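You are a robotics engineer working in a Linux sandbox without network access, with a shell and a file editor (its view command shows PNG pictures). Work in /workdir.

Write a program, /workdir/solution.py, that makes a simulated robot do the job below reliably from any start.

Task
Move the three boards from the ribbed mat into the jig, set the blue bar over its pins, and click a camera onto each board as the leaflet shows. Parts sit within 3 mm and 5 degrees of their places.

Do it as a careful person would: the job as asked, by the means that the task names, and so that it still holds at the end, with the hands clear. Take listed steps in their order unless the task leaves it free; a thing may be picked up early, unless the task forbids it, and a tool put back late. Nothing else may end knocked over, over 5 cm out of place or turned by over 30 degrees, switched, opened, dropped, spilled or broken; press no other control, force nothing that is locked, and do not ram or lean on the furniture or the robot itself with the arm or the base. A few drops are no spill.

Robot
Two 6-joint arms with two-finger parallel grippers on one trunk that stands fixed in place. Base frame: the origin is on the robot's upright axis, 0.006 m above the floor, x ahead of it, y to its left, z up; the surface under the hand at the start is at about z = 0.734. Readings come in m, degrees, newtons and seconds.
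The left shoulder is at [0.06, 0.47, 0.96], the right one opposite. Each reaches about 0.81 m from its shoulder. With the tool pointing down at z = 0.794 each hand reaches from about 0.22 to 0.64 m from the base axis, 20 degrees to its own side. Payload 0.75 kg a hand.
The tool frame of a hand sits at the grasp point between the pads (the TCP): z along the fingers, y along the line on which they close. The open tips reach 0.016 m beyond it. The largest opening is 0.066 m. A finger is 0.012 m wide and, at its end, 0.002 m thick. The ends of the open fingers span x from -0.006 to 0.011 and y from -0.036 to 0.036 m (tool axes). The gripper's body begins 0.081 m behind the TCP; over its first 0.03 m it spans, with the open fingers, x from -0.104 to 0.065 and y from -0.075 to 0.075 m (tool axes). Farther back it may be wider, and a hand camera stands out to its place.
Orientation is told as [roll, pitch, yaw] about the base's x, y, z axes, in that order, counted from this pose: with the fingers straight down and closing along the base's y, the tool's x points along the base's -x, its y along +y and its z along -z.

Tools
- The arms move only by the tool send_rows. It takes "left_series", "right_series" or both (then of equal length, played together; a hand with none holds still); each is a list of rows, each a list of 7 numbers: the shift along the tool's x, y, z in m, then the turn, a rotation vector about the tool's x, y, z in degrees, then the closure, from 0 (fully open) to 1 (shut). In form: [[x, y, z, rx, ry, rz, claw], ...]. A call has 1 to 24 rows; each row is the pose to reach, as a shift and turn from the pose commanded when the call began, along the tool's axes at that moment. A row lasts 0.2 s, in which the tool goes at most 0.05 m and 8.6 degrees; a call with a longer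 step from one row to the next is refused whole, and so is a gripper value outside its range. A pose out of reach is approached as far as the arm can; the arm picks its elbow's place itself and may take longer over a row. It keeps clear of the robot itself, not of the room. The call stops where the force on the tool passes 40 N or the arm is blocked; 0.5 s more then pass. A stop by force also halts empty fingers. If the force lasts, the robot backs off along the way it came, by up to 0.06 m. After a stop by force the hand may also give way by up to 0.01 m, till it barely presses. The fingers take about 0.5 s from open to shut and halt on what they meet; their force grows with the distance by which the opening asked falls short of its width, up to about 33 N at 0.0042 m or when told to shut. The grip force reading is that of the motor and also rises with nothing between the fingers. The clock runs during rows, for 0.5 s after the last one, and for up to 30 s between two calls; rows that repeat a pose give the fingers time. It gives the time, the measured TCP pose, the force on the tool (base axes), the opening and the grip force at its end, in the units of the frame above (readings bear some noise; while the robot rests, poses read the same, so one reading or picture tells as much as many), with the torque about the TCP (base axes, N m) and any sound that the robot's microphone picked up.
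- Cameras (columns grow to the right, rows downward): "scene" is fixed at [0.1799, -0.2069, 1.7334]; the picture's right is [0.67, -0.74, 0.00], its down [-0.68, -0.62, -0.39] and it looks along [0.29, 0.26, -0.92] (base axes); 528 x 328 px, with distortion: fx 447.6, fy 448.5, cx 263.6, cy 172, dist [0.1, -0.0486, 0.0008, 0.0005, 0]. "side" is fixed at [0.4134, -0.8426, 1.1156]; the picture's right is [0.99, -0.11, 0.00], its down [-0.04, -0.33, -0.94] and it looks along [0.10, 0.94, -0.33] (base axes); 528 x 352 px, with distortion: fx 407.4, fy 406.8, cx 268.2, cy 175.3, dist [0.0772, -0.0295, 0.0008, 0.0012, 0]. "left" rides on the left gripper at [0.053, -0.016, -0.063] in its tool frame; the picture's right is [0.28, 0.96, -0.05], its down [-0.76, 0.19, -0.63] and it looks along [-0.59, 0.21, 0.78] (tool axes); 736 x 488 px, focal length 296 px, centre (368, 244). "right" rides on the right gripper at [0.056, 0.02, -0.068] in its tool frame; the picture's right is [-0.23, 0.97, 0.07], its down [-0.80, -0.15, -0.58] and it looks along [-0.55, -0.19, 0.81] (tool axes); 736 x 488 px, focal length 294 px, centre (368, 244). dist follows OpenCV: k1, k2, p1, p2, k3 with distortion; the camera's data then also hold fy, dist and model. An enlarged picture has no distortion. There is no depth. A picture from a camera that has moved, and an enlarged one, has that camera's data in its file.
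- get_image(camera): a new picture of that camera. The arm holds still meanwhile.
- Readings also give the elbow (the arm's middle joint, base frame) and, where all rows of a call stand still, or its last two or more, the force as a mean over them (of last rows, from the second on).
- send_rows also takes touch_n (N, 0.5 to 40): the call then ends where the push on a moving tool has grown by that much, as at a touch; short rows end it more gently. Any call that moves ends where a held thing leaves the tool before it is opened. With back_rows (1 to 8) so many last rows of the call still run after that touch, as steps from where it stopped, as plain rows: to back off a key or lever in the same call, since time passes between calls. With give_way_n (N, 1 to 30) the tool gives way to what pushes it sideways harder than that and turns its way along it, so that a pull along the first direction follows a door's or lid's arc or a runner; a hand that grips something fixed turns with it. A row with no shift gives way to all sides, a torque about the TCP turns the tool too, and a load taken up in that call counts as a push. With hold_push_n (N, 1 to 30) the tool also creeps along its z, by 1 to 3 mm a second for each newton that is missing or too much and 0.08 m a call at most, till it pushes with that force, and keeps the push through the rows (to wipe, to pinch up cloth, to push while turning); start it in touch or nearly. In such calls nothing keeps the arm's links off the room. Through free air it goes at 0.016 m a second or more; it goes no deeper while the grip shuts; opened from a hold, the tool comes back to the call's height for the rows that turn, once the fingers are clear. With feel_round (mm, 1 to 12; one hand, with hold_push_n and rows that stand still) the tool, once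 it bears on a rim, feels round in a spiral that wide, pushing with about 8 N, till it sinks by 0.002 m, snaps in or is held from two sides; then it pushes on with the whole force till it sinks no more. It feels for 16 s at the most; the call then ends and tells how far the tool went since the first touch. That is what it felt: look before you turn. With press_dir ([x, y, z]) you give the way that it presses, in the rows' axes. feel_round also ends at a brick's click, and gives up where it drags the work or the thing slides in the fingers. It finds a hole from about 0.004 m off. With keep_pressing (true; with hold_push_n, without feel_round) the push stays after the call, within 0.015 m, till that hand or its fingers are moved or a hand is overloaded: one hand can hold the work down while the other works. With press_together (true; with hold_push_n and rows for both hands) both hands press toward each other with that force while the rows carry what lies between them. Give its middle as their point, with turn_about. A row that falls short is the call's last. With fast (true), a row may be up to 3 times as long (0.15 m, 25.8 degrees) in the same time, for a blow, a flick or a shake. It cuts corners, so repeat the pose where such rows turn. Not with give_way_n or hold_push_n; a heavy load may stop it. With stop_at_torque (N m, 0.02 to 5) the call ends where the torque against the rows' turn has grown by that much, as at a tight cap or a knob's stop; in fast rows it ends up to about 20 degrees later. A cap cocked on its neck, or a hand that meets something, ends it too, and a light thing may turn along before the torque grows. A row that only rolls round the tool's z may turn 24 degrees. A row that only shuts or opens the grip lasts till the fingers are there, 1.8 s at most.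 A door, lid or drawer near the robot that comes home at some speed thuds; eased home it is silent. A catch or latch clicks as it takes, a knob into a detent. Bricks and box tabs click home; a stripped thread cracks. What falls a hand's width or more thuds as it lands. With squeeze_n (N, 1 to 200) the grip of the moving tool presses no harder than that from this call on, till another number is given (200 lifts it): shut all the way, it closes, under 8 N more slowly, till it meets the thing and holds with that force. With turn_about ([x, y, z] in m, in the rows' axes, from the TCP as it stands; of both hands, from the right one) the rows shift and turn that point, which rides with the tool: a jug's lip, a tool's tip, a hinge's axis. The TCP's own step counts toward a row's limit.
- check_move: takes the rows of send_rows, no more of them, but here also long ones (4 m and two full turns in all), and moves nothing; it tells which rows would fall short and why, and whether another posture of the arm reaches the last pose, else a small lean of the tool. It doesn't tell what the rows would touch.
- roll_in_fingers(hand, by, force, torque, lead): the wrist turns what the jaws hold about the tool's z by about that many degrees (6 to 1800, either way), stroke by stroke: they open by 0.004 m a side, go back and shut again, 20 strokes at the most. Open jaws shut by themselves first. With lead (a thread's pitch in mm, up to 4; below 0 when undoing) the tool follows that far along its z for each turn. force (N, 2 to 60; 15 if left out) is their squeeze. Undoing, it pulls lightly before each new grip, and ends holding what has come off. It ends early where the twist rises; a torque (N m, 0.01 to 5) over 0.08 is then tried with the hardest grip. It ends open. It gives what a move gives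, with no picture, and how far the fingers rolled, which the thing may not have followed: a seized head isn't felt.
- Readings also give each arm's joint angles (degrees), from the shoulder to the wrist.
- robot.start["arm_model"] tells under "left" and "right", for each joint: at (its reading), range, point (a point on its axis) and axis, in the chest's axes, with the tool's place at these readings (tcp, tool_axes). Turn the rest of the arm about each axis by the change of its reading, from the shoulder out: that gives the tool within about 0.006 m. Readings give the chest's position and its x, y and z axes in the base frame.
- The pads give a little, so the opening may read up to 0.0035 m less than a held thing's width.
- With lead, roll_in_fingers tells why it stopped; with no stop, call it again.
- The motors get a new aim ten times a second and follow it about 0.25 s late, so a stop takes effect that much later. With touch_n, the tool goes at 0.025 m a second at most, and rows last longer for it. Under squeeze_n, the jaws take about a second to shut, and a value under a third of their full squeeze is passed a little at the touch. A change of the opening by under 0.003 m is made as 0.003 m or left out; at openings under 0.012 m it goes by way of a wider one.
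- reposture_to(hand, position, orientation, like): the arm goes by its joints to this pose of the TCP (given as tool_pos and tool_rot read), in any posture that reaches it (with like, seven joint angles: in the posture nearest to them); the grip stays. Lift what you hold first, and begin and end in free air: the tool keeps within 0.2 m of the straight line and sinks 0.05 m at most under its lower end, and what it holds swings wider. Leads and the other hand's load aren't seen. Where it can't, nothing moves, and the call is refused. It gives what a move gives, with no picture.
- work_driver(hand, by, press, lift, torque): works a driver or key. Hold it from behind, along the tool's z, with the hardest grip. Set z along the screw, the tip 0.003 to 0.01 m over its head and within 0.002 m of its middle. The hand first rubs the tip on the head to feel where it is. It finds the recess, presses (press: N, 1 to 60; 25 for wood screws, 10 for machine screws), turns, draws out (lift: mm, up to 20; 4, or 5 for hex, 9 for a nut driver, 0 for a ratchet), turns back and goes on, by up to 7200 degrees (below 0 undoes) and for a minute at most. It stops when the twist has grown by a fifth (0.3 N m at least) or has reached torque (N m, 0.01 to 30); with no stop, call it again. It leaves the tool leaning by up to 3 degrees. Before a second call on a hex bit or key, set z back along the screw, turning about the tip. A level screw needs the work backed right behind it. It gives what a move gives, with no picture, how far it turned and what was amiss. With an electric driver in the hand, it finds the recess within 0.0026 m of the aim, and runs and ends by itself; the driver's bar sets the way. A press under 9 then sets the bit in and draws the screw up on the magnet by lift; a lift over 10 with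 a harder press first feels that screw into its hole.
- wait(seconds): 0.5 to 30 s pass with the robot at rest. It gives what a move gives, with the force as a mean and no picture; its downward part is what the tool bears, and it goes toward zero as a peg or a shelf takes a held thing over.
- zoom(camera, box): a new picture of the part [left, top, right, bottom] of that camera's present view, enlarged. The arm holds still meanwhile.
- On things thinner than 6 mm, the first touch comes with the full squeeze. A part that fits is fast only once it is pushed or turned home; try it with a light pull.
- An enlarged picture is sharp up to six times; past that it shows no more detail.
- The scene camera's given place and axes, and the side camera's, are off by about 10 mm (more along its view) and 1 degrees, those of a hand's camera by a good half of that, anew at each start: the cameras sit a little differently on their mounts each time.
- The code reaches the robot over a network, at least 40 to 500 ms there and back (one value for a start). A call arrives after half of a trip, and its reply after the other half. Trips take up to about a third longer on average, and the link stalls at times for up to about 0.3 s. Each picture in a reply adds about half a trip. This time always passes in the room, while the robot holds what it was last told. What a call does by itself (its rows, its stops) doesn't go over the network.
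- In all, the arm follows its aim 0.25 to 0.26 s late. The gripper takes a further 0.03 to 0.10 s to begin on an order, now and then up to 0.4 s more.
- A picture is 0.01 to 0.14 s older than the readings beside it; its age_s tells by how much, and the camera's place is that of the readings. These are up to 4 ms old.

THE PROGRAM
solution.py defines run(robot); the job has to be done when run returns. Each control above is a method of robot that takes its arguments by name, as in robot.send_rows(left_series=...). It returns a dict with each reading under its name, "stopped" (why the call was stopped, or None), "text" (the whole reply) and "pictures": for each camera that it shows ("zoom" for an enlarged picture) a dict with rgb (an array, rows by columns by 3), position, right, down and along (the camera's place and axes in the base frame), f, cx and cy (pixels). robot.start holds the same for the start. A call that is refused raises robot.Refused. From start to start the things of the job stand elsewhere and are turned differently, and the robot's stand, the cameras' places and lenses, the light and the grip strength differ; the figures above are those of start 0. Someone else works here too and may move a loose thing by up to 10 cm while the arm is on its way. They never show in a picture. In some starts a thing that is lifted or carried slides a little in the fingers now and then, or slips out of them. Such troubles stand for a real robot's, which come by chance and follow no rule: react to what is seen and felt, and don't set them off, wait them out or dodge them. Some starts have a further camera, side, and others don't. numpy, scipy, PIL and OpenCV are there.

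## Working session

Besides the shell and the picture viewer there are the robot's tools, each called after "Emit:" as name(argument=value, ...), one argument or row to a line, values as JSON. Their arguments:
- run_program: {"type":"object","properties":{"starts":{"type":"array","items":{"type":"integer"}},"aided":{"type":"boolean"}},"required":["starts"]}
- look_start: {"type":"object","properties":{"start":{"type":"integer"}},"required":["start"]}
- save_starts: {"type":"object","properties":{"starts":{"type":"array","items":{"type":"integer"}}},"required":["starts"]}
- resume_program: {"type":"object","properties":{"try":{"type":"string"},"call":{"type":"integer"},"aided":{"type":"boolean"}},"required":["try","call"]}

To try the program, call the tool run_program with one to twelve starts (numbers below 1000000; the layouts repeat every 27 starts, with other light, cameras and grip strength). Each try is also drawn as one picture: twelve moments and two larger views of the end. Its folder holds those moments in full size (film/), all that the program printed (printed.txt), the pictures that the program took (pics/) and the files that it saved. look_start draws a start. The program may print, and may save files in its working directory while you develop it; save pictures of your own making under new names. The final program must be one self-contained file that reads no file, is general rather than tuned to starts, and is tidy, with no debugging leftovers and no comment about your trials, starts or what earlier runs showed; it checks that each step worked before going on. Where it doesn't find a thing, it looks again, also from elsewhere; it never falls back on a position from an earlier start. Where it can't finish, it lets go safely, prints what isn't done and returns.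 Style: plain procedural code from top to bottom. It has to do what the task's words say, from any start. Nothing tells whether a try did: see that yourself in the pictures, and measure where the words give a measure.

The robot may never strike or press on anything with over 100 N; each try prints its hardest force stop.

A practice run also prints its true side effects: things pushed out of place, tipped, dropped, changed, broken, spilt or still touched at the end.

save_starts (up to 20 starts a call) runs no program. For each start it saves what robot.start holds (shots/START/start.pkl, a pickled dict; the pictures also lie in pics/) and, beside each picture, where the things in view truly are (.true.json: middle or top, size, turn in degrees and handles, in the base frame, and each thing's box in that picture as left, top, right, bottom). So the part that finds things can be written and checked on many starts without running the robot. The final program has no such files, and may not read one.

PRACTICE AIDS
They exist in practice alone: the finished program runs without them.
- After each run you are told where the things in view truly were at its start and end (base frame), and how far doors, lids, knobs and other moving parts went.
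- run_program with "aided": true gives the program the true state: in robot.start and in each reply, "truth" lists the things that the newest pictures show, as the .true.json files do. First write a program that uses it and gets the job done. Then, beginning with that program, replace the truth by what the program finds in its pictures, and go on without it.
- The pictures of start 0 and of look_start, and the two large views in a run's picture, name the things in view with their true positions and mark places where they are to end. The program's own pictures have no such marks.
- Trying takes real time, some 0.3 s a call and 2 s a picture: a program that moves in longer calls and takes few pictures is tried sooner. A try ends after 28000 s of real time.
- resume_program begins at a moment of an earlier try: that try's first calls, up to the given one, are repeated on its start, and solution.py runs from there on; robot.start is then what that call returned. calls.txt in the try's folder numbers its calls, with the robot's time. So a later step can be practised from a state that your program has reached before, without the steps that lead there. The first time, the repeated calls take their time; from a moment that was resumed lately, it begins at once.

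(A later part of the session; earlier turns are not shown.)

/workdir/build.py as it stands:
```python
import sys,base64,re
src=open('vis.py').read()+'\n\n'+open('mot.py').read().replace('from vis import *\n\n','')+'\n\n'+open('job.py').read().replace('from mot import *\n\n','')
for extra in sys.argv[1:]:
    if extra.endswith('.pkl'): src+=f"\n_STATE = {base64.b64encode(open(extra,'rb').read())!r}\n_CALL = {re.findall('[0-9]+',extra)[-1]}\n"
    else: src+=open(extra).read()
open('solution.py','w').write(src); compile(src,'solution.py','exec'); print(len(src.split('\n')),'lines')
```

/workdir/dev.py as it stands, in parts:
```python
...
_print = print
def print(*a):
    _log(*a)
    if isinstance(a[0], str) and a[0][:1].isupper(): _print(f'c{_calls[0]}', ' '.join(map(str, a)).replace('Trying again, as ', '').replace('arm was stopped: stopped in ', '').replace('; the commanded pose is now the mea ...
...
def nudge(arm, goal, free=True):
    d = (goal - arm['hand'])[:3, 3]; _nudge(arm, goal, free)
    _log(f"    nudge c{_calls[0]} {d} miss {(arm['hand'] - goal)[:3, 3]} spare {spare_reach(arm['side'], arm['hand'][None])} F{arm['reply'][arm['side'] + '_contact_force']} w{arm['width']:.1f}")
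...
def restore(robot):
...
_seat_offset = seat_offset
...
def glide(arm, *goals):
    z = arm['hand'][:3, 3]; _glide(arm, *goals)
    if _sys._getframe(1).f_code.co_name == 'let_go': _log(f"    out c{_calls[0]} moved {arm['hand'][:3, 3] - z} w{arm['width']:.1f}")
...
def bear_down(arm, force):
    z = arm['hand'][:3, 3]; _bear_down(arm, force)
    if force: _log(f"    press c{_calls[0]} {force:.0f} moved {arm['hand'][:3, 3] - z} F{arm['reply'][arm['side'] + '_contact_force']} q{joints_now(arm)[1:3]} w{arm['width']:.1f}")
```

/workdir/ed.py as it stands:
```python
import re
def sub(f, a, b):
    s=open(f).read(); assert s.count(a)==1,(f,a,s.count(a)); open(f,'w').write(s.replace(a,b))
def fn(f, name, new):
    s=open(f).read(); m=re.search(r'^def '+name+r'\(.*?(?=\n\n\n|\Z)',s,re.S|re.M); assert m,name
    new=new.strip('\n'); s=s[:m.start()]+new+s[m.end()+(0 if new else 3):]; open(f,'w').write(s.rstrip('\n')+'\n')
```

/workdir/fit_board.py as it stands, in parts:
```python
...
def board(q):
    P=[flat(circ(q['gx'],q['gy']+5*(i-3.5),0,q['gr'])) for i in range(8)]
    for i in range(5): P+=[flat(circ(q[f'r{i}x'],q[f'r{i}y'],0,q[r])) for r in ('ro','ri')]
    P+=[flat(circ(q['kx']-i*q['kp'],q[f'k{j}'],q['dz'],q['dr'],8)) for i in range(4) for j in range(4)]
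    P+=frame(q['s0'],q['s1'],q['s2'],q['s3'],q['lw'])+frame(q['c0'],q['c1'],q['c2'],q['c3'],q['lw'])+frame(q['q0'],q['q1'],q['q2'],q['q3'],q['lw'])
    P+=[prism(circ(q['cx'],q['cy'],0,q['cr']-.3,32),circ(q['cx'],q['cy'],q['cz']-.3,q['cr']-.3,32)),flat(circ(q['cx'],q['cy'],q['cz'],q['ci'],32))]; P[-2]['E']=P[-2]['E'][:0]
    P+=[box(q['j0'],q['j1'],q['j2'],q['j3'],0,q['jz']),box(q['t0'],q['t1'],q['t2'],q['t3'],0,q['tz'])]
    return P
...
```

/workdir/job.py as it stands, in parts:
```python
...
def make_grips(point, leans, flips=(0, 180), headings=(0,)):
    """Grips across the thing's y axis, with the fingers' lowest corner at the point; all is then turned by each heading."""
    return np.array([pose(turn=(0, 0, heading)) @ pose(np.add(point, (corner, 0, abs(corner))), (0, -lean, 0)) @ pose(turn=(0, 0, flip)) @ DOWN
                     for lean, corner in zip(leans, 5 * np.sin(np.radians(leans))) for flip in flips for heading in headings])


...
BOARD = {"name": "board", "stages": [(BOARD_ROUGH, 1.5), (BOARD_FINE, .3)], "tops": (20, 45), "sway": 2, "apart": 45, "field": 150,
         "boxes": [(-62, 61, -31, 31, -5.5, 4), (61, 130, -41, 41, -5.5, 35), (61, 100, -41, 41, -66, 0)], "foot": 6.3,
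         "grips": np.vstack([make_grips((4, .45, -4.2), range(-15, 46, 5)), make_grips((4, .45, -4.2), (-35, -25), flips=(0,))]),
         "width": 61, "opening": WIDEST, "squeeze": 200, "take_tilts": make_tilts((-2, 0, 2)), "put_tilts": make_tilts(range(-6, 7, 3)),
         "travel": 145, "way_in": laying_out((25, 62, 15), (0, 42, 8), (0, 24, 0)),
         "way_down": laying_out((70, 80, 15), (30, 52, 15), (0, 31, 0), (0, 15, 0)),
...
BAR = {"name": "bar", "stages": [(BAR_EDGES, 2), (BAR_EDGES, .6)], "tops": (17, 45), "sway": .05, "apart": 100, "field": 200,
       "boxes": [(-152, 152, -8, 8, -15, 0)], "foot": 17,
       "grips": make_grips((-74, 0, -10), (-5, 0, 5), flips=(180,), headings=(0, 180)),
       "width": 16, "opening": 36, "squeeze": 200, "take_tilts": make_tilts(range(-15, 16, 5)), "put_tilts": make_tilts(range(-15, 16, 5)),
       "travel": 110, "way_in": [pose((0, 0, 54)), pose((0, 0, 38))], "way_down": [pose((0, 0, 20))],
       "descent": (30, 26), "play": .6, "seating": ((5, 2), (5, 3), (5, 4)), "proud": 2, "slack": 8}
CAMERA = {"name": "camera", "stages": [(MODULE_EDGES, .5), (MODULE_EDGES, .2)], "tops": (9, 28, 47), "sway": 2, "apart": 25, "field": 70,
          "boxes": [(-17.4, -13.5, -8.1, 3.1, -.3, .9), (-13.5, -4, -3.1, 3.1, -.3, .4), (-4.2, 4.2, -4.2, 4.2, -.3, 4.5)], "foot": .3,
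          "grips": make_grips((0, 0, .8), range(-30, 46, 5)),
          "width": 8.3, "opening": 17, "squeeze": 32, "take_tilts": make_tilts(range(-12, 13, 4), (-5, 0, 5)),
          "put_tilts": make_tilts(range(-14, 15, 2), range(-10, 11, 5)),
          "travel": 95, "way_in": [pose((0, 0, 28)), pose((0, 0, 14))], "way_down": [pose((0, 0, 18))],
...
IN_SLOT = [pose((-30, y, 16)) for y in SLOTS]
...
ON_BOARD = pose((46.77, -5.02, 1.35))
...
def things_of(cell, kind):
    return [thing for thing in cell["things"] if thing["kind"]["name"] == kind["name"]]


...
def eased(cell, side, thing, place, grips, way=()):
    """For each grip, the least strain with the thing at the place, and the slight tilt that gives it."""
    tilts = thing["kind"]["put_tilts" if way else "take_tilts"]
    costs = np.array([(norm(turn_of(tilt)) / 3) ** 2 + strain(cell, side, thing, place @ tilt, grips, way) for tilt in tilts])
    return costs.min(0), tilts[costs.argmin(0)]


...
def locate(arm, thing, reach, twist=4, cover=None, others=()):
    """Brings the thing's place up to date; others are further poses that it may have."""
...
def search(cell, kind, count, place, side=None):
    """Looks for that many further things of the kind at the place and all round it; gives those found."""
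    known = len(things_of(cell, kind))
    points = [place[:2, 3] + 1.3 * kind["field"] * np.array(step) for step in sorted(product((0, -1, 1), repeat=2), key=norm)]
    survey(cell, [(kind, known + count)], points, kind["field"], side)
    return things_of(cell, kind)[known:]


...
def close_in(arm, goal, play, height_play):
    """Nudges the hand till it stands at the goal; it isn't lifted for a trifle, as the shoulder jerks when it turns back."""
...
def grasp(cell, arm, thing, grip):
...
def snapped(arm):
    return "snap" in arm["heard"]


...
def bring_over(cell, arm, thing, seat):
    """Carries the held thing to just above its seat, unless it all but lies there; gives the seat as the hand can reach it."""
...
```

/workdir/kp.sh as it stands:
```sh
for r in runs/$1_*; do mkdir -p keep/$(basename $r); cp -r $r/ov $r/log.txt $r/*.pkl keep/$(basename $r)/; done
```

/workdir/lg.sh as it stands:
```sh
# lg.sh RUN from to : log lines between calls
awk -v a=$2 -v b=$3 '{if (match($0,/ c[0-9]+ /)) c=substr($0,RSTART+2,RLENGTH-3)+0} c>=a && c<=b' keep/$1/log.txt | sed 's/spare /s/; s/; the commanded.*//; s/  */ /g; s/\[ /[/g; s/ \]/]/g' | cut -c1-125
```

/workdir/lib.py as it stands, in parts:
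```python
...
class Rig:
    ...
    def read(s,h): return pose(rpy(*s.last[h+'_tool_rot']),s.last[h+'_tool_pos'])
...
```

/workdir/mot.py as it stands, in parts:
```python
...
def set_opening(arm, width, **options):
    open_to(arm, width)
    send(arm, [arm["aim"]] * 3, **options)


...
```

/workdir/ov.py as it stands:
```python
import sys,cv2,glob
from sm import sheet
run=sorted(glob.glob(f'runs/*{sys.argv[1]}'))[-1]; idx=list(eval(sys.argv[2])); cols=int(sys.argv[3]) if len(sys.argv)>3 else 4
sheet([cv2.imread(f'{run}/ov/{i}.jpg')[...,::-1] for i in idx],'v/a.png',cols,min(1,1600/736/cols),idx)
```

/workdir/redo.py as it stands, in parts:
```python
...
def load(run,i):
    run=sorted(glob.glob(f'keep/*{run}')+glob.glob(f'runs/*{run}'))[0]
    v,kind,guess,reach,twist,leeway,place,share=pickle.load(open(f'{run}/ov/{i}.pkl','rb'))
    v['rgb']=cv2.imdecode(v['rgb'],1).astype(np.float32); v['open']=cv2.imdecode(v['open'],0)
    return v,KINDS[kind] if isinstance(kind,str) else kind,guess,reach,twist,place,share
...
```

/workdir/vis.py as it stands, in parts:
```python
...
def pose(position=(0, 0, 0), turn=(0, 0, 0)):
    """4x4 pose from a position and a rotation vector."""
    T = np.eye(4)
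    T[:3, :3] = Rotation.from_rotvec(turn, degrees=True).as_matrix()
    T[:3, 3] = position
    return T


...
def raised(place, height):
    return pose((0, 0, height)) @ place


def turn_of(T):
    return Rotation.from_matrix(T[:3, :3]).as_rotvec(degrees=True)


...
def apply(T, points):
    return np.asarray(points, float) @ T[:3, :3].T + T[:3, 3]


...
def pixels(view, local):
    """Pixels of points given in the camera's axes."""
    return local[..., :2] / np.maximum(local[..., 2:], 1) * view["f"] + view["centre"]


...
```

```bash
cd /workdir && for f in keep/03[59]*/log.txt; do echo $f $(grep "bar check_hold" $f | head -5 | sed 's/.*q\([0-9.]*\) d.*\] \[\(.*\)\]/\2/' | awk '{printf "%s ", $2}'); done
cat > x.py <<'EOF'

def rel(cell, arm, thing, seat, roll):
    base = cell['jig']['place'] @ seat @ pose((0, 0, 1.5))
    thing['place'] = base; locate(arm, thing, 4, 20, others=[base @ pose(turn=(roll, 0, 0))]); locate(arm, cell['jig'], 3, 2, thing)
    e = inv(cell['jig']['place'] @ seat) @ thing['place']; return f"{e[:3, 3]}{turn_of(e)[::2]}".replace('  ', ' ')
def _run(robot):
    cell = restore(robot); jig = cell['jig']
    jig['kind']['covers'][-1] = (jig['kind']['covers'][-1][0], BAR['boxes'][0])
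    seat = [b['seat'] @ ON_BOARD for b in sorted(things_of(cell, BOARD), key=lambda board: -board["seat"][1, 3])][0]
    thing = [t for t in cell['things'] if 'grip' in t][0]; arm = cell['arms'][thing['side']]
    bring_over(cell, arm, thing, seat); g = make_grips((0, 0, .8), [42], (180,))[0]; roll = 11
    for style in (1, 2, 3, 0) * 4:
        way = seat @ pose((0, 0, 1.4), (roll, 0, 0))
        glide(arm, raised(arm['hand'], 10), raised(jig['place'] @ way @ thing['grip'], 20)); _seat_offset(arm, thing, jig, seat, 10)
        close_in(arm, raised(jig['place'] @ way @ thing['grip'], 7), .7, 2); _seat_offset(arm, thing, jig, seat, 3)
        if style in (0, 1): nudge(arm, raised(jig['place'] @ way @ thing['grip'], -1.5), free=False); bear_down(arm, 2); bear_down(arm, 0)
        else: nudge(arm, raised(jig['place'] @ way @ thing['grip'], 2.5), free=False)
        a = rel(cell, arm, thing, seat, roll); b = ''
        if style in (1, 3): set_opening(arm, 0, squeeze_n=2); b = rel(cell, arm, thing, seat, roll)[-12:] + f" w{arm['width']:.1f}"
        set_opening(arm, 17 if style in (0, 2) else 11.5); thing.pop('grip')
        glide(arm, raised(arm['hand'], 30)); set_opening(arm, 30); locate(arm, jig, 8)
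        _print(style, a, b, '->', rel(cell, arm, thing, seat, 0))
        if snapped(arm): break
        grasp(cell, arm, thing, g)
EOF
python build.py dev.py keep/035_start12/state299.pkl x.py
```

```text
keep/035_start12/log.txt -0.3 -0.6 -0.7 -0.4 -0.3
keep/035_start13/log.txt -0.1 0.2 0.1 -0.2 0.6
keep/035_start15/log.txt 0.1 -0.3 -0.3 -0.1 0.1
keep/035_start20/log.txt
keep/035_start24/log.txt -0.1 0.3 -0.2 -0.1 -0.6
keep/035_start3/log.txt
keep/035_start6/log.txt 0.1 -1.4 -0. 0.2 0.2
keep/035_start8/log.txt
keep/039_start0/log.txt 0.3 -0.1 -0.1 -0.1 -0.1
keep/039_start1/log.txt 0.1 -0.1 -0.2 -0.1 -0.1
keep/039_start15/log.txt 0.1 -0.1 -0.1 -0. -0.
keep/039_start2/log.txt
keep/039_start24/log.txt
keep/039_start4/log.txt
keep/039_start5/log.txt 0.1 0.1 -0.2 -0.2 -0.1
keep/039_start7/log.txt -0.1 -6.6 0.5 0.3 0.7
1301 lines
```

Emit:
resume_program(
  try="035_start12",
  call=299,
)

```text
start 12: the program ran to its end; ended at 711 s after 78 calls; force stops 1, the hardest at 40 N; side effects: cam module d is still touched; picture: runs/042_start12/film.png
truly, at the start (base frame, m): terminal board middle [0.528, 0.283, 0.763], turned 75.0 degrees; terminal board middle [0.546, 0.175, 0.763], turned 81.0 degrees; terminal board middle [0.539, 0.096, 0.763], turned 82.0 degrees; hold-down bar middle [0.348, 0.104, 0.752], turned 75.0 degrees; scanner camera module middle [0.522, -0.377, 0.761], turned -121.0 degrees; scanner camera module middle [0.496, -0.42, 0.761], turned -110.0 degrees; scanner camera module middle [0.57, -0.408, 0.761], turned -134.0 degrees; scanner camera module middle [0.543, -0.446, 0.761], turned -118.0 degrees; third receipt printer middle [0.444, 0.11, 0.768], turned to -12.9 degrees (shut 0.0, open 40.0); second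 receipt printer middle [0.452, 0.191, 0.768], turned to -12.9 degrees (shut 0.0, open 40.0); module rest middle [0.534, -0.412, 0.751], turned -124.0 degrees; first receipt printer middle [0.435, 0.309, 0.768], turned to -12.9 degrees (shut 0.0, open 40.0); ribbed foam mat middle [0.568, 0.179, 0.751], turned -84.0 degrees; camera leaflet middle [0.765, -0.224, 0.877], turned -98.0 degrees; carton of sim holders middle [0.728, -0.54, 0.881], turned -109.0 degrees
truly, at the end (base frame, m): terminal board middle [0.519, -0.061, 0.767], turned -98.0 degrees; terminal board middle [0.506, -0.153, 0.767], turned -98.0 degrees; terminal board middle [0.494, -0.244, 0.767], turned -98.0 degrees; hold-down bar middle [0.458, -0.147, 0.777], turned 82.0 degrees; scanner camera module middle [0.522, -0.377, 0.761], turned -121.0 degrees; scanner camera module middle [0.496, -0.42, 0.761], turned -110.0 degrees; scanner camera module middle [0.57, -0.408, 0.761], turned -134.0 degrees; scanner camera module middle [0.558, -0.073, 0.772], turned -74.0 degrees; first receipt printer middle [0.612, -0.077, 0.78], turned to -0.0 degrees (shut 0.0, open 40.0); second receipt printer middle [0.599, -0.168, 0.78], turned to -0.0 degrees (shut 0.0, open 40.0); third receipt printer middle [0.588, -0.257, 0.78], turned to -0.0 degrees (shut 0.0, open 40.0); ribbed foam mat middle [0.569, 0.178, 0.751], turned -84.0 degrees; camera leaflet middle [0.765, -0.224, 0.877], turned -98.0 degrees; carton of card readers middle [0.824, 0.135, 0.826], turned -102.0 degrees; carton of shield cans middle [0.824, 0.139, 0.771], turned -97.0 degrees; module rest middle [0.534, -0.412, 0.751], turned -124.0 degrees
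truly, parts that move: third receipt printer turns from 0 (shut) to 40 (open) degrees: -12.9 at the start, -12.9 to -0 on the way, -0 at the end; second receipt printer turns from 0 (shut) to 40 (open) degrees: -12.9 at the start, -12.9 to -0 on the way, -0 at the end; first receipt printer turns from 0 (shut) to 40 (open) degrees: -12.9 at the start, -12.9 to -0 on the way, -0 at the end
1 [-0.4 0.8 1.8][11.  0.4] .7][9.9 0.5] w8.0 -> [-1.8 2.8 1.3][ 0. 25.2]
2 [0.7 0.3 4.4][11.  0.5]  -> [-0.1 0.2 1.7][0.1 3.9]
2, in send
    raise Mishap(f"the {arm['side']} arm was stopped: {arm['reply']['stopped']}")
<run_path>.Mishap: the right arm was stopped: stopped in row 1 (right hand): the force on the tool passed its limit at 40 N (the readings are from after the stop); the commanded pose is now the measured one

real 100 cpu 12
```

```bash
cd /workdir && sh kp.sh 042; sh lg.sh 042_start12 305 400 | cut -c1-120; ls runs/042_start12/ov | wc -l
```

```text
 #3 c307 camera check_hold r5 q0.82 d[0. -0. 0.] [-0.2 -0.1 -0.1]
 #4 c308 jig bring_over r14 q0.69 d[2.2 -0.4 0.] [-0. -0.2 -0.1]
bring_over camera [-1.6 0.3 27.4] [-0.1 0. 0.1]
 #5 c310 camera check_hold r5 q0.81 d[0. -0. 0.1] [0. -0.2 0.1]
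 #6 c311 jig bring_over r8 q0.71 d[0.4 -0.5 0.3] [-0. -0. -0.]
bring_over camera [-1.6 -1.5 12.4] [-0.4 0.2 -0.1]
 #7 c313 camera check_hold r5 q0.81 d[0. 0. -0.] [0.1 0. -0.1]
 #8 c314 jig <module> r10 q0.69 d[0.5 0.3 -0.3] [-0.1 0.1 -0.1]
 nudge c316 [-0.2 2.3 -12.9] miss [0.1 -0.6 -0.8] s[35.2] F[-2.0, -2.1, 0.2] w7.3
 #9 c317 camera check_hold r5 q0.81 d[-0. -0. -0.1] [-0.2 0.1 -0.]
 #10 c318 jig <module> r3 q0.65 d[0.8 -0.3 0.2] [-0.1 0.1 -0.]
 nudge c319 [0.7 0.2 -7.7] miss [-0.1 0.4 1.7] s[33.9] F[-3.7, -3.6, 4.3] w7.3
 press c320 2 moved [0.3 0.3 -0.1] F[0.7, -0.6, 5.4] q[64.1 53.4] w7.3
 #11 c322 camera rel r4 q0.84 d[-0.3 0.8 0.4] [11.2 0.1 0.5]
 #12 c323 jig rel r3 q0.64 d[0.3 0. -0.2] [0.2 0.2 0.1]
 #13 c325 camera rel r4 q0.84 d[-0.6 0.9 0.5] [10. 0.2 0.5]
 #14 c326 jig rel r3 q0.64 d[-0.2 0. 0.1] [0.1 -0.2 -0.]
 #15 c330 jig <module> r8 q0.67 d[-1.8 0.5 0.3] [-0.4 0.5 0.2]
 #16 c331 camera rel r4 q0.42 d[-1.8 2.8 -0.3] [0. 0.1 25.2]
 #17 c332 jig rel r3 q0.66 d[-0. -0. 0.] [-0. 0. 0.]
 #18 c335 camera approach r32 q0.99 d[0.5 -3.2 -1.1] [-0.1 0.2 9.3]
 #19 c337 camera approach r8 q1.00 d[1.7 0.2 0.4] [-0.1 -0.4 -0.]
 #20 c339 camera approach r4 q0.99 d[0.9 -1. 0.3] [-0.2 -0.2 -0.1]
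 nudge c340 [0.8 -2.6 -7.7] miss [-0.9 0.8 -0.3] s[12.] F[-0.7, -2.1, 1.9] w16.8
 #21 c341 camera approach r2 q0.95 d[0.3 -0.6 0.] [-0. -0.1 -0.1]
 nudge c342 [1.1 -1.2 -8.6] miss [0.1 0.6 1.] s[10.4] F[-1.3, -0.5, 1.9] w16.8
 #22 c343 camera grasp r3 q0.95 d[0.6 -0.5 0.3] [-0. 0. -0.1]
 #23 c345 camera check_hold r5 q0.83 d[-0.4 -0.5 0.3] [-0.3 0.6 -1.9]
 #24 c347 camera check_hold r5 q0.81 d[0.1 0.1 -1.8] [0. -0.1 1.3]
 #25 c348 jig <module> r10 q0.61 d[4.4 -2.6 -0.5] [0.5 -1.4 -0.3]
 nudge c349 [3.7 -5.3 -11.5] miss [0.3 1.3 -0.3] s[35.9] F[-1.0, -1.6, 1.7] w7.3
 nudge c350 [-0.3 -1.3 0.] miss [0. -0. -1.5] s[35.7] F[-0.8, -2.5, 0.6] w7.3
 #26 c351 camera check_hold r5 q0.85 d[-0. 0. -0.1] [0.1 0.2 0.]
 #27 c352 jig <module> r3 q0.66 d[1. -0.2 0.3] [0. 0.2 0.]
 nudge c353 [0.9 -0.3 -2.3] miss [0.8 0.1 1.] s[35.] F[-0.7, -0.4, 1.4] w7.3
 #28 c354 camera rel r4 q0.84 d[0.8 0.4 2.9] [11.1 0.3 0.4]
 #29 c355 jig rel r3 q0.66 d[0. 0.2 -0.1] [0.1 -0. -0.1]
 #30 c359 jig <module> r8 q0.64 d[-1.3 0.3 -0.3] [-0.3 0.5 -0.1]
 #31 c360 camera rel r4 q0.99 d[-0.1 0.2 0.2] [0.2 -0.4 3.8]
 #32 c361 jig rel r3 q0.66 d[0. -0. -0.] [0. 0. -0.]
 #33 c364 camera approach r32 q1.00 d[-3.6 0.2 -0.7] [0.1 0.4 0.3]
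 #34 c366 camera approach r8 q1.00 d[1.4 -0.1 0.4] [-0.1 -0.3 -0.1]
 #35 c368 camera approach r4 q1.00 d[0.9 -0.2 0.5] [-0. -0.2 -0.]
 nudge c369 [0.9 0.9 -6.2] miss [-0.8 -1.3 -1.2] s[29.6] F[-2.2, -2.8, 0.3] w17.1
 nudge c370 [0.8 1.3 0.] miss [-0.7 -1.5 -0.8] s[29.4] F[-2.7, -2.5, 0.9] w17.1
 #36 c371 camera approach r2 q1.00 d[0.3 -0.2 0.1] [-0. -0.1 -0.1]
 nudge c372 [0.8 1.3 -6.9] miss [0.4 0.4 2.1] s[28.2] F[-4.2, -3.5, 3.3] w17.1
 nudge c373 [-0.4 -0.4 -2.1] miss [0.7 1. 2.] s[28.1] F[-3.3, -3.0, 3.8] w17.1
 nudge c374 [-0.7 -1. -2.] miss [0.7 1. 2.] s[28.1] F[-3.6, -2.8, 3.6] w17.1
 nudge c375 [-0.7 -1. -2.] miss [1.1 0.9 1.7] s[27.7] F[-3.4, -3.1, 3.8] w17.1
 #37 c376 camera grasp r3 q0.96 d[1.2 0.4 -0.1] [-0.1 -0.2 0.2]
 !! 377 [] stopped in row 1 (right hand): the force on the tool passed its limit at 40 N (the readings are from after th
Traceback (most recent call last):
 File "solution.py", line 1239, in run
 try: _run(_Robot(robot))
 ~~~~^^^^^^^^^^^^^^^
 File "solution.py", line 1300, in _run
 grasp(cell, arm, thing, g)
 ~~~~~^^^^^^^^^^^^^^^^^^^^^
 File "solution.py", line 874, in grasp
 set_opening(arm, 0, squeeze_n=thing["kind"]["squeeze"])
 ~~~~~~~~~~~^^^^^^^^^^^^^^^^^^^^^^^^^^^^^^^^^^^^^^^^^^^^
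 File "solution.py", line 454, in set_opening
 send(arm, [arm["aim"]] * 3, **options)
 ~~~~^^^^^^^^^^^^^^^^^^^^^^^^^^^^^^^^^^
 File "solution.py", line 382, in send
 raise Mishap(f"the {arm['side']} arm was stopped: {arm['reply']['stopped']}")
<run_path>.Mishap: the right arm was stopped: stopped in row 1 (right hand): the force on the tool passed its limit at 4

74
```

```bash
cd /workdir && cat sm.py | head -30; sed -n 1,25p redo.py; python - <<'EOF'
import cv2,pickle,numpy as np
from job import *
ims=[]
for run,i,slot in (('039_start1',184,0),('039_start1',182,0),('039_start1',184,2),('042_start12',10,1),('042_start12',12,1),('042_start12',17,1)):
    v,kind,g,r,t,_,place,sh=pickle.load(open(f'keep/{run}/ov/{i}.pkl','rb'))
    rgb=cv2.imdecode(v['rgb'],1)
    p=pixels(v,apply(inv(v['pose'])@place@IN_SLOT[slot],(42,-5,1)))
    M=np.float32([[4,0,260-4*p[0]],[0,4,200-4*p[1]]]); ims.append(cv2.warpAffine(rgb,M,(520,400),flags=cv2.INTER_CUBIC))
cv2.imwrite('v/a.png',np.vstack([np.hstack(ims[:3]),np.hstack(ims[3:])])[...,::-1])
EOF
```

```text
import pickle,sys,numpy as np,cv2
def load(run): return pickle.load(open(f'/workdir/runs/{run}/shots.pkl','rb'))
def sheet(ims,out,cols=3,scale=0.75,labels=None):
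    T=[]
    for k,im in enumerate(ims):
        t=cv2.resize(im,None,fx=scale,fy=scale,interpolation=cv2.INTER_AREA if scale<1 else cv2.INTER_CUBIC).copy()
        if labels: cv2.putText(t,str(labels[k]),(4,18),0,0.55,(255,255,0),2)
        T.append(t)
    h=max(t.shape[0] for t in T); w=max(t.shape[1] for t in T)
    W=np.zeros((h*((len(T)+cols-1)//cols),w*cols,3),np.uint8)
    for k,t in enumerate(T): W[k//cols*h:k//cols*h+t.shape[0],k%cols*w:k%cols*w+t.shape[1]]=t
    cv2.imwrite(out,W[...,::-1])
if __name__=='__main__':
    A=load(sys.argv[1]); idx=eval(sys.argv[5])
    sheet([A[i]['rgb'] for i in idx],sys.argv[2],int(sys.argv[3]),float(sys.argv[4]),[f"{i} {A[i]['tag']}" for i in idx])
"""offline: redo home_in on saved overlays: python redo.py run '(i,j)' cols ; writes v/a.png"""
import sys,pickle,glob
from job import *
from sm import sheet
np.set_printoptions(suppress=True,precision=1)
KINDS={k['name']:k for k in (BOARD,BAR,CAMERA,JIG,REST)}
def draw(view, kind, place):
    shape,reach=kind['stages'][-1]; shape=shape_from(apply(inv(place),view['pose'][:3,3]),shape,kind)
    im = np.clip(view['rgb'], 0, 255).astype(np.uint8); im[view['open'] == 0] = im[view['open'] == 0] // 2 + np.uint8((40, 0, 0))
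    pts, edge, across, found = match_edges(view, shape, place, reach)
    if len(pts):
        at = pixels(view, apply(inv(view['pose']) @ place, pts)); good = found & (abs(((at - edge) * across).sum(1)) < 1.3)
        for (x, y), g in zip(at, good): cv2.circle(im, (int(round(x * 8)), int(round(y * 8))), 10, (0, 255, 0) if g else (255, 0, 255), -1, 16, 3)
    return im
def load(run,i):
    run=sorted(glob.glob(f'keep/*{run}')+glob.glob(f'runs/*{run}'))[0]
    v,kind,guess,reach,twist,leeway,place,share=pickle.load(open(f'{run}/ov/{i}.pkl','rb'))
    v['rgb']=cv2.imdecode(v['rgb'],1).astype(np.float32); v['open']=cv2.imdecode(v['open'],0)
    return v,KINDS[kind] if isinstance(kind,str) else kind,guess,reach,twist,place,share
if __name__=='__main__':
    ims=[];idx=list(eval(sys.argv[2]))
    for i in idx:
        v,kind,guess,reach,twist,place,share=load(sys.argv[1],i)
        p,q=home_in(v,kind,guess,reach,twist); d=inv(guess[0])@p
        print(i,kind['name'],f'q {share:.2f}->{q:.2f}',d[:3,3],turn_of(d),'vs old',(inv(place)@p)[:3,3]); ims.append(draw(v,kind,p))
```

View /workdir/v/a.png

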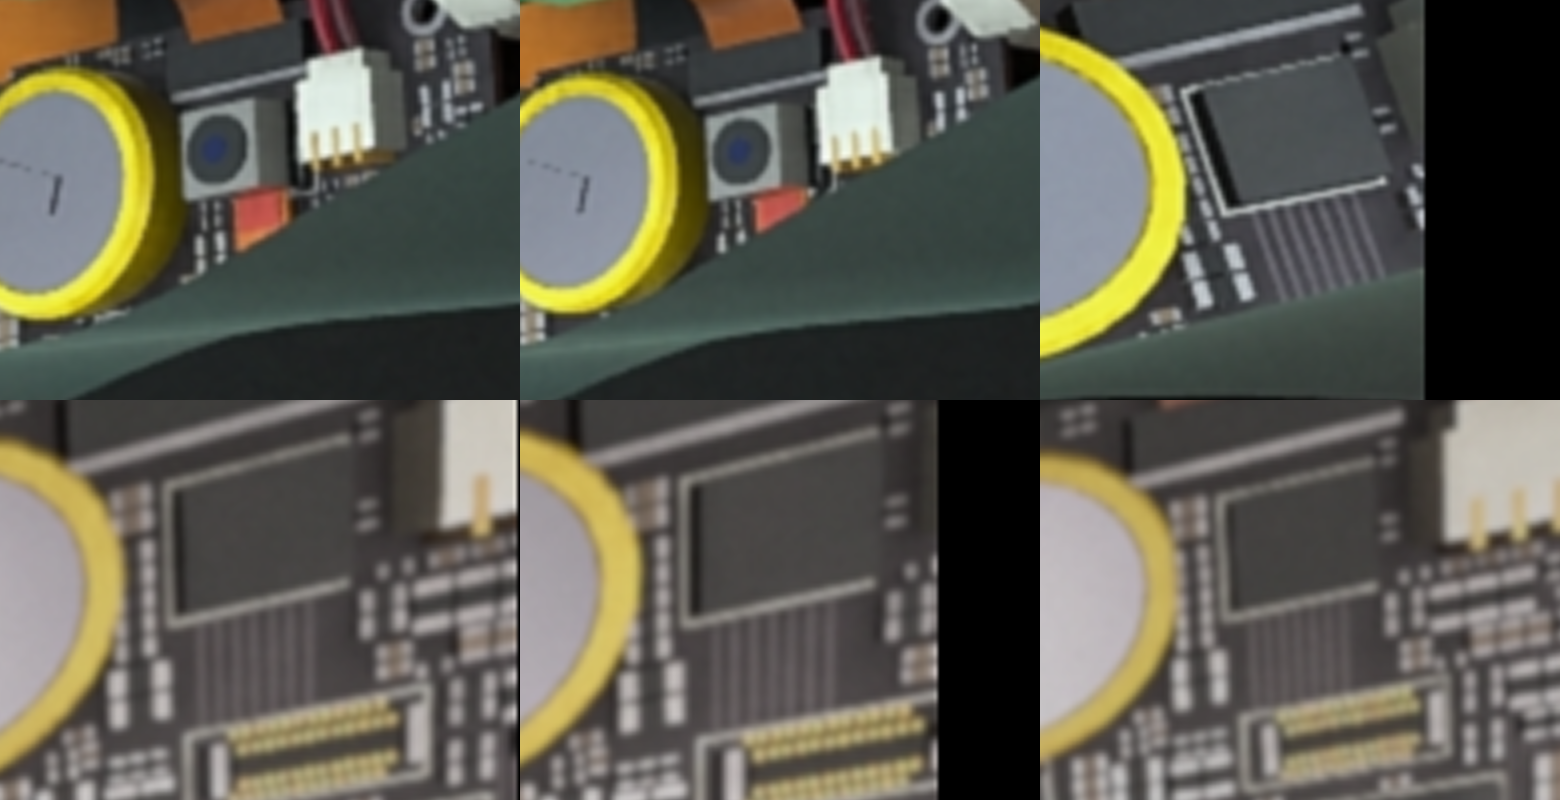

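```bash
cd /workdir && python - <<'EOF'
from ed import *
sub('job.py','make_grips((-74, 0, -10), (-5, 0, 5), flips','make_grips((-77, 0, -10), (0, 5, 10), flips')
EOF
cat > x.py <<'EOF'

def rel(cell, arm, thing, seat, roll):
    base = cell['jig']['place'] @ seat @ pose((0, 0, 1.5))
    thing['place'] = base; locate(arm, thing, 5, 40, others=[base @ pose(turn=(roll, 0, 0))]); locate(arm, cell['jig'], 3, 2, thing)
    e = inv(cell['jig']['place'] @ seat) @ thing['place']; return f"{e[:3, 3]}{turn_of(e)}".replace('  ', ' ')
def fetch(cell, seat):
    g = make_grips((0, 0, .8), [42], (180,))[0]; arm = cell['arms']['right']; arm['heard'] = ''
    thing = min((t for t in things_of(cell, CAMERA) if 'seat' not in t), key=lambda t: eased(cell, 'right', t, t['place'], g[None])[0][0])
    grasp(cell, arm, thing, g); return thing
def _run(robot):
    cell = restore(robot); jig = cell['jig']
    jig['kind']['covers'][-1] = (jig['kind']['covers'][-1][0], BAR['boxes'][0])
    seats = [b['seat'] @ ON_BOARD for b in sorted(things_of(cell, BOARD), key=lambda board: -board["seat"][1, 3])]
    thing = [t for t in cell['things'] if 'grip' in t][0]; arm = cell['arms'][thing['side']]
    for seat, roll, force in zip(seats, (11, 11, -11), (8, 16, 8)):
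        if 'grip' not in thing: thing = fetch(cell, seat)
        bring_over(cell, arm, thing, seat)
        way = seat @ pose((0, 0, 1.4), (roll, 0, 0))
        glide(arm, raised(arm['hand'], 10), raised(jig['place'] @ way @ thing['grip'], 20)); _seat_offset(arm, thing, jig, seat, 10)
        close_in(arm, raised(jig['place'] @ way @ thing['grip'], 7), .7, 2); _seat_offset(arm, thing, jig, seat, 3)
        nudge(arm, raised(jig['place'] @ way @ thing['grip'], -1.5), free=False); bear_down(arm, 2); bear_down(arm, force)
        for squeeze in (32, 16, 10, 6, 3):
            set_opening(arm, 0, squeeze_n=squeeze)
            _print(roll, force, squeeze, rel(cell, arm, thing, seat, roll), f"w{arm['width']:.1f} z{(inv(jig['place'] @ seat) @ arm['hand'])[2, 3]:.1f} F{arm['reply']['right_contact_force'][2]}", snapped(arm))
            if snapped(arm): break
        bear_down(arm, 0); set_opening(arm, 12); _print(' open', rel(cell, arm, thing, seat, 0)); thing.pop('grip'); thing['seat'] = seat
        glide(arm, arm['hand'] @ pose((0, 0, -40))); set_opening(arm, 30); locate(arm, jig, 8)
        _print(' ->', rel(cell, arm, thing, seat, 0))
EOF
python build.py dev.py keep/035_start12/state299.pkl x.py
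```

```text
1305 lines
```

Emit:
resume_program(
  try="035_start12",
  call=299,
)

```text
start 12: the program ran to its end; ended at 826 s after 170 calls; force stops 0; side effects: none; picture: runs/043_start12/film.png
truly, at the start (base frame, m): terminal board middle [0.528, 0.283, 0.763], turned 75.0 degrees; terminal board middle [0.546, 0.175, 0.763], turned 81.0 degrees; terminal board middle [0.539, 0.096, 0.763], turned 82.0 degrees; hold-down bar middle [0.348, 0.104, 0.752], turned 75.0 degrees; scanner camera module middle [0.522, -0.377, 0.761], turned -121.0 degrees; scanner camera module middle [0.496, -0.42, 0.761], turned -110.0 degrees; scanner camera module middle [0.57, -0.408, 0.761], turned -134.0 degrees; scanner camera module middle [0.543, -0.446, 0.761], turned -118.0 degrees; third receipt printer middle [0.444, 0.11, 0.768], turned to -12.9 degrees (shut 0.0, open 40.0); second receipt printer middle [0.452, 0.191, 0.768], turned to -12.9 degrees (shut 0.0, open 40.0); module rest middle [0.534, -0.412, 0.751], turned -124.0 degrees; first receipt printer middle [0.435, 0.309, 0.768], turned to -12.9 degrees (shut 0.0, open 40.0); ribbed foam mat middle [0.568, 0.179, 0.751], turned -84.0 degrees; camera leaflet middle [0.765, -0.224, 0.877], turned -98.0 degrees; carton of sim holders middle [0.728, -0.54, 0.881], turned -109.0 degrees
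truly, at the end (base frame, m): terminal board middle [0.519, -0.061, 0.767], turned -98.0 degrees; terminal board middle [0.506, -0.153, 0.767], turned -98.0 degrees; terminal board middle [0.494, -0.244, 0.767], turned -98.0 degrees; hold-down bar middle [0.458, -0.147, 0.777], turned 82.0 degrees; scanner camera module middle [0.533, -0.257, 0.773], turned -99.0 degrees; scanner camera module middle [0.546, -0.166, 0.773], turned -73.0 degrees; scanner camera module middle [0.569, -0.408, 0.761], turned -133.0 degrees; scanner camera module middle [0.558, -0.074, 0.773], turned -77.0 degrees; third receipt printer middle [0.588, -0.257, 0.78], turned to -0.0 degrees (shut 0.0, open 40.0); second receipt printer middle [0.599, -0.168, 0.78], turned to -0.0 degrees (shut 0.0, open 40.0); module rest middle [0.534, -0.413, 0.751], turned -124.0 degrees; first receipt printer middle [0.612, -0.076, 0.78], turned to -0.0 degrees (shut 0.0, open 40.0); camera leaflet middle [0.765, -0.224, 0.877], turned -98.0 degrees; carton of coin cells middle [0.728, -0.532, 0.771], turned -99.0 degrees; carton of aerial films middle [0.728, -0.536, 0.826], turned -104.0 degrees; carton of sim holders middle [0.728, -0.54, 0.881], turned -109.0 degrees
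truly, parts that move: third receipt printer turns from 0 (shut) to 40 (open) degrees: -12.9 at the start, -12.9 to -0 on the way, -0 at the end; second receipt printer turns from 0 (shut) to 40 (open) degrees: -12.9 at the start, -12.9 to -0 on the way, -0 at the end; first receipt printer turns from 0 (shut) to 40 (open) degrees: -12.9 at the start, -12.9 to -0 on the way, -0 at the end
11 8 32 [-0.3 0.1 1.6][10.2 1. -0.3] w7.3 z4.4 F10.0 False
11 8 16 [-0.5 -0.1 1.4][ 9.6 1. -0.2] w7.3 z4.3 F9.9 False
11 8 10 [-0.6 -0.2 1.2][ 8.7 1. -0.1] w7.7 z4.0 F9.1 False
11 8 6 [-0.7 -0.6 1.4][ 7.9 1.2 -0.4] w8.0 z3.4 F7.9 False
11 8 3 [-0.8 -0.9 1.5][ 2.7 1.5 -1.2] w8.4 z3.3 F9.2 False
 open [-0.8 2.5 1.2][-0. -0.3 20.1]
 -> [-0.6 2.4 1.3][-0. -0.3 20.3]
11 16 32 [-0.1 0.1 1.5][11.1 0.1 0.4] w7.3 z4.0 F17.3 False
11 16 16 [-0.2 0.1 1.6][11.2 -0.1 0.3] w7.3 z4.0 F16.4 False
11 16 10 [-0.2 0.2 1.6][11.2 -0.  0.2] w7.7 z4.0 F17.4 False
11 16 6 [-0.2 0.2 1.6][11.1 -0.1 0.3] w7.7 z4.0 F19.0 False
11 16 3 [-0.2 0.2 1.5][11.1 0.  0.5] w8.0 z3.9 F18.7 False
 open [-0.9 3.7 1.3][-0.5 -0.3 33.4]
 -> [-0.3 2.2 1.4][-0.2 0.4 24.3]
-11 8 32 [ 0.3 -0.4 1.4][-10.7 -0.5 -0.2] w7.3 z4.3 F12.0 False
-11 8 16 [ 0.3 -0.5 1.4][-10.6 -0.6 -0.2] w7.3 z4.3 F11.6 False
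-11 8 10 [ 0.3 -0.6 1.4][-10.6 -0.5 -0.2] w7.7 z4.3 F12.6 False
-11 8 6 [ 0.3 -0.6 1.4][-10.6 -0.5 -0.2] w7.7 z4.3 F13.7 False
-11 8 3 [ 0.3 -0.7 1.4][-10.4 -0.5 -0.1] w8.0 z4.3 F14.3 False
 open [-0.4 0.4 1.5][ 0.2 -0.2 6.4]
 -> [-0.2 -0.4 1.6][-0.1 -0. -1.4]
real 231 cpu 31
```

```bash
cd /workdir && sh kp.sh 043; grep -B2 "^ open\|^11 16 3 " keep/043_start12/log.txt | grep "camera rel"; python - <<'EOF'
import cv2,pickle,numpy as np,re
from job import *
from redo import load
np.set_printoptions(suppress=True,precision=1)
cell=pickle.load(open('keep/035_start12/state299.pkl','rb')); M=cell['arms']['right']['mount']
L=open('keep/043_start12/log.txt').read().split('\n')
idx=[int(re.search(r'#(\d+)',L[k-2])[1]) for k,l in enumerate(L) if l.startswith(' open')]
ims=[]
for s,n in enumerate(idx):
  for i in (n-2,n):
    v,kind,g,r,t,place,sh=load('043_start12',i); jig=load('043_start12',i+1)[5]
    h=inv(jig@IN_SLOT[s]@ON_BOARD)@v['pose']@inv(M); print(i,h[:3,3])
    ims.append(cv2.resize(np.uint8(np.clip(255*(v['rgb']/255)**.6,0,255)),None,fx=.7,fy=.7))
cv2.imwrite('v/a.png',np.vstack([np.hstack(ims[::2]),np.hstack(ims[1::2])])[...,::-1])
EOF
```

```text
Traceback (most recent call last):
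  File "<stdin>", line 14, in <module>
ValueError: need at least one array to concatenate
```

View /workdir/v/a.png

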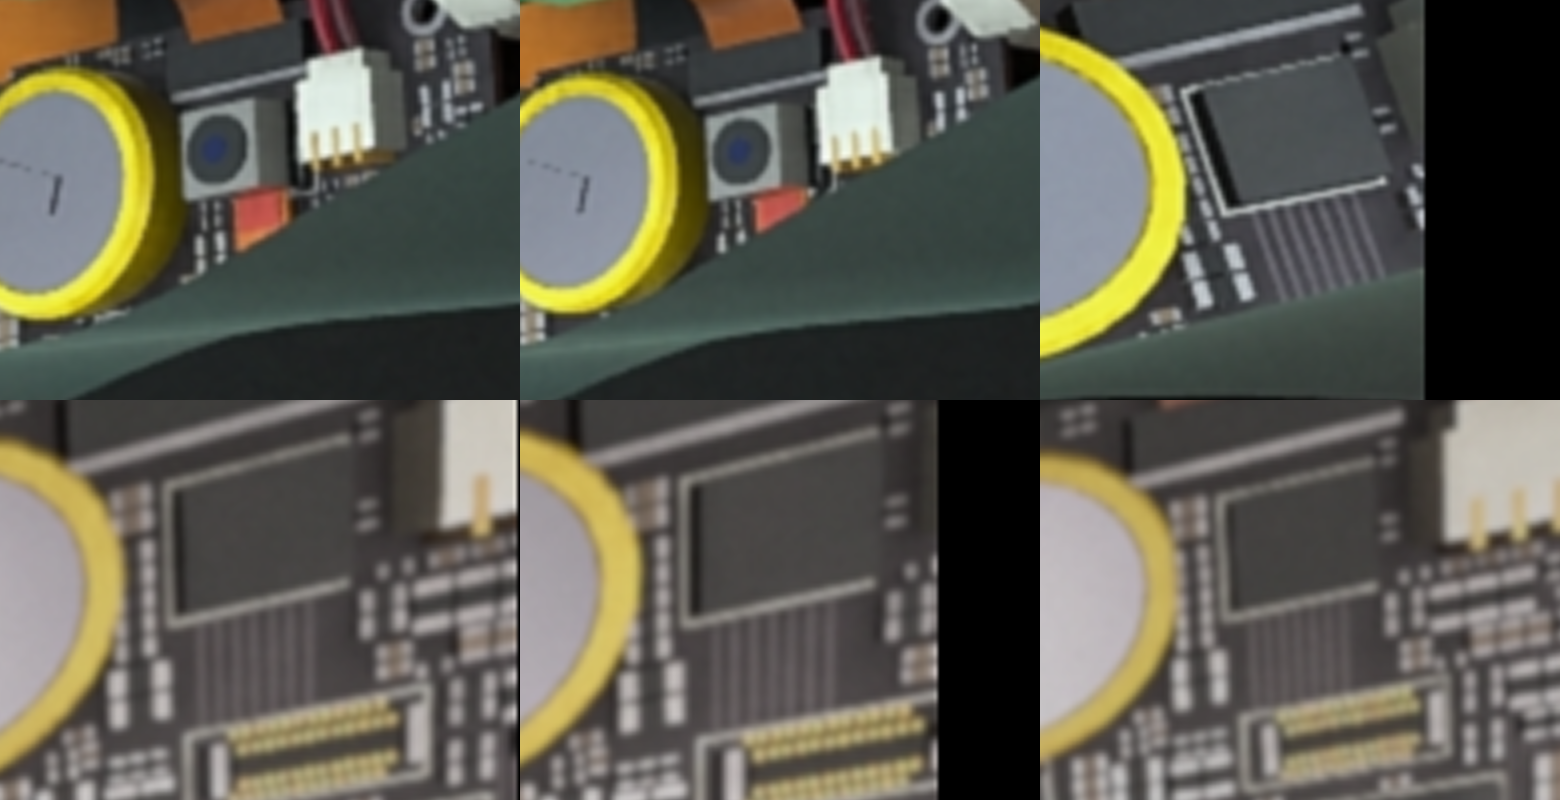

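```bash
cd /workdir && python - <<'EOF'
import cv2,pickle,numpy as np,re
from job import *
from redo import load
np.set_printoptions(suppress=True,precision=1)
cell=pickle.load(open('keep/035_start12/state299.pkl','rb')); M=cell['arms']['right']['mount']
L=open('keep/043_start12/log.txt').read().split('\n')
idx=[int(re.search(r'#(\d+)',l)[1]) for l in L if 'camera rel' in l][5::7]
ims=[]
for s,n in enumerate(idx):
  for i in (n-2,n):
    v,kind,g,r,t,place,sh=load('043_start12',i); jig=load('043_start12',i+1)[5]
    h=inv(jig@IN_SLOT[s]@ON_BOARD)@v['pose']@inv(M); print(i,h[:3,3])
    ims.append(cv2.resize(np.uint8(np.clip(255*(v['rgb']/255)**.6,0,255)),(510,340)))
cv2.imwrite('v/b.png',np.vstack([np.hstack(ims[::2]),np.hstack(ims[1::2])])[...,::-1])
EOF
```

```text
19 [ 1.3 -0.9  3.3]
21 [0.  2.7 5.5]
50 [ 1.7 -0.4  3.9]
52 [1.2 2.5 6.1]
81 [ 3.1 -0.2  4.3]
83 [ 3.9 -0.8  5.1]
```

View /workdir/v/b.png

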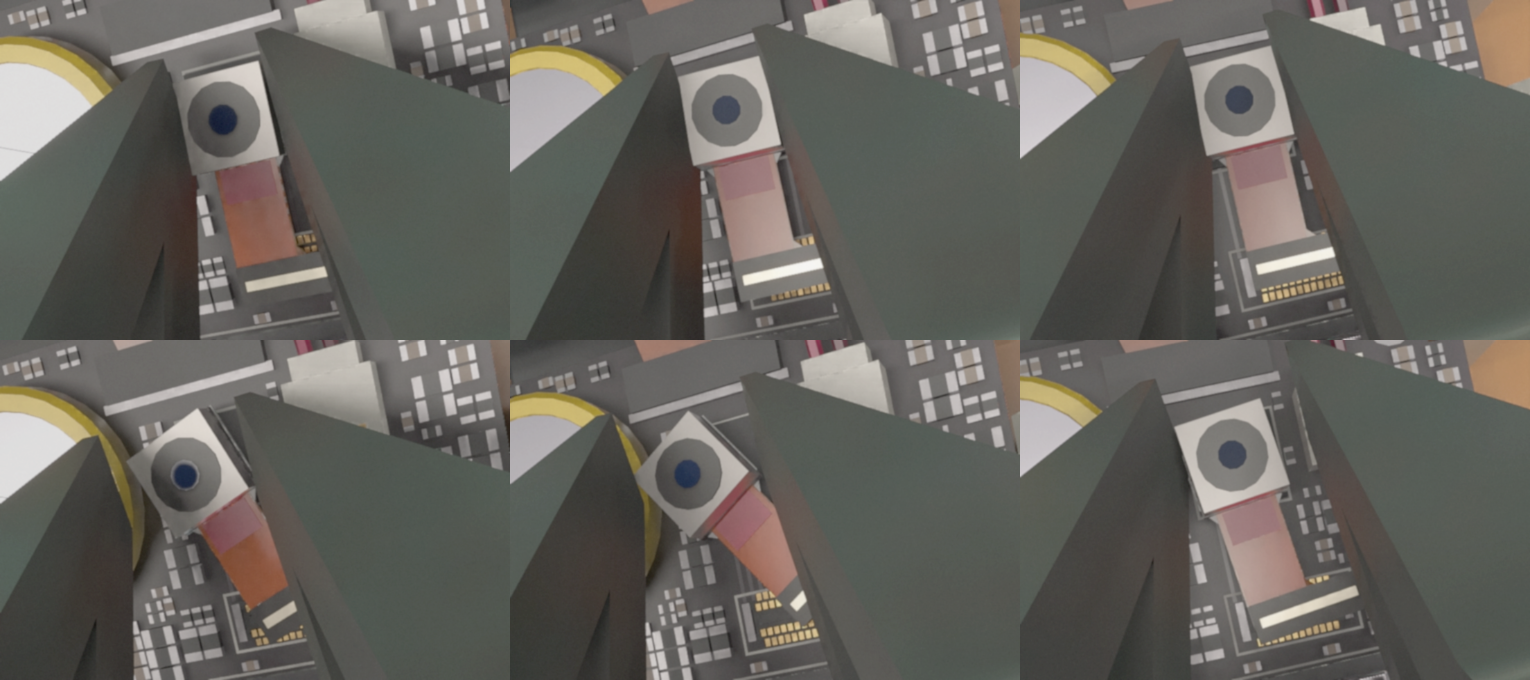

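```bash
cd /workdir && python ov.py 042_start12 "(22,23,36,37)" 4; tail -4 runs/042_start12/calls.txt | cut -c1-600; ls runs/042_start12/film | tail -4; grep -h "camera check_hold" keep/03[59]*/log.txt | sed 's/.* d\[//; s/\].*//' | awk '($3>0.5||$3<-0.5){printf "%s,%s,%s  ", $1,$2,$3}'
```

```text
374 708.5 s send_rows
375 709.8 s send_rows
376 709.9 s zoom
377 710.9 s send_rows
08_703s.png
09_703s.png
10_711s.png
11_711s.png
0.2,-0.1,0.6  -0.7,-0.2,0.9  -0.1,-0.,1.1  0.1,-0.1,-2.  0.1,-0.,-1.7  -0.2,-1.9,1.1  0.,0.1,-0.6  1.7,-1.8,0.8  1.6,-1.5,1.1  0.9,1.6,0.7  1.5,-1.4,1.  1.1,1.4,1.2  0.,-0.,-0.6  0.4,-0.1,-1.1  
```

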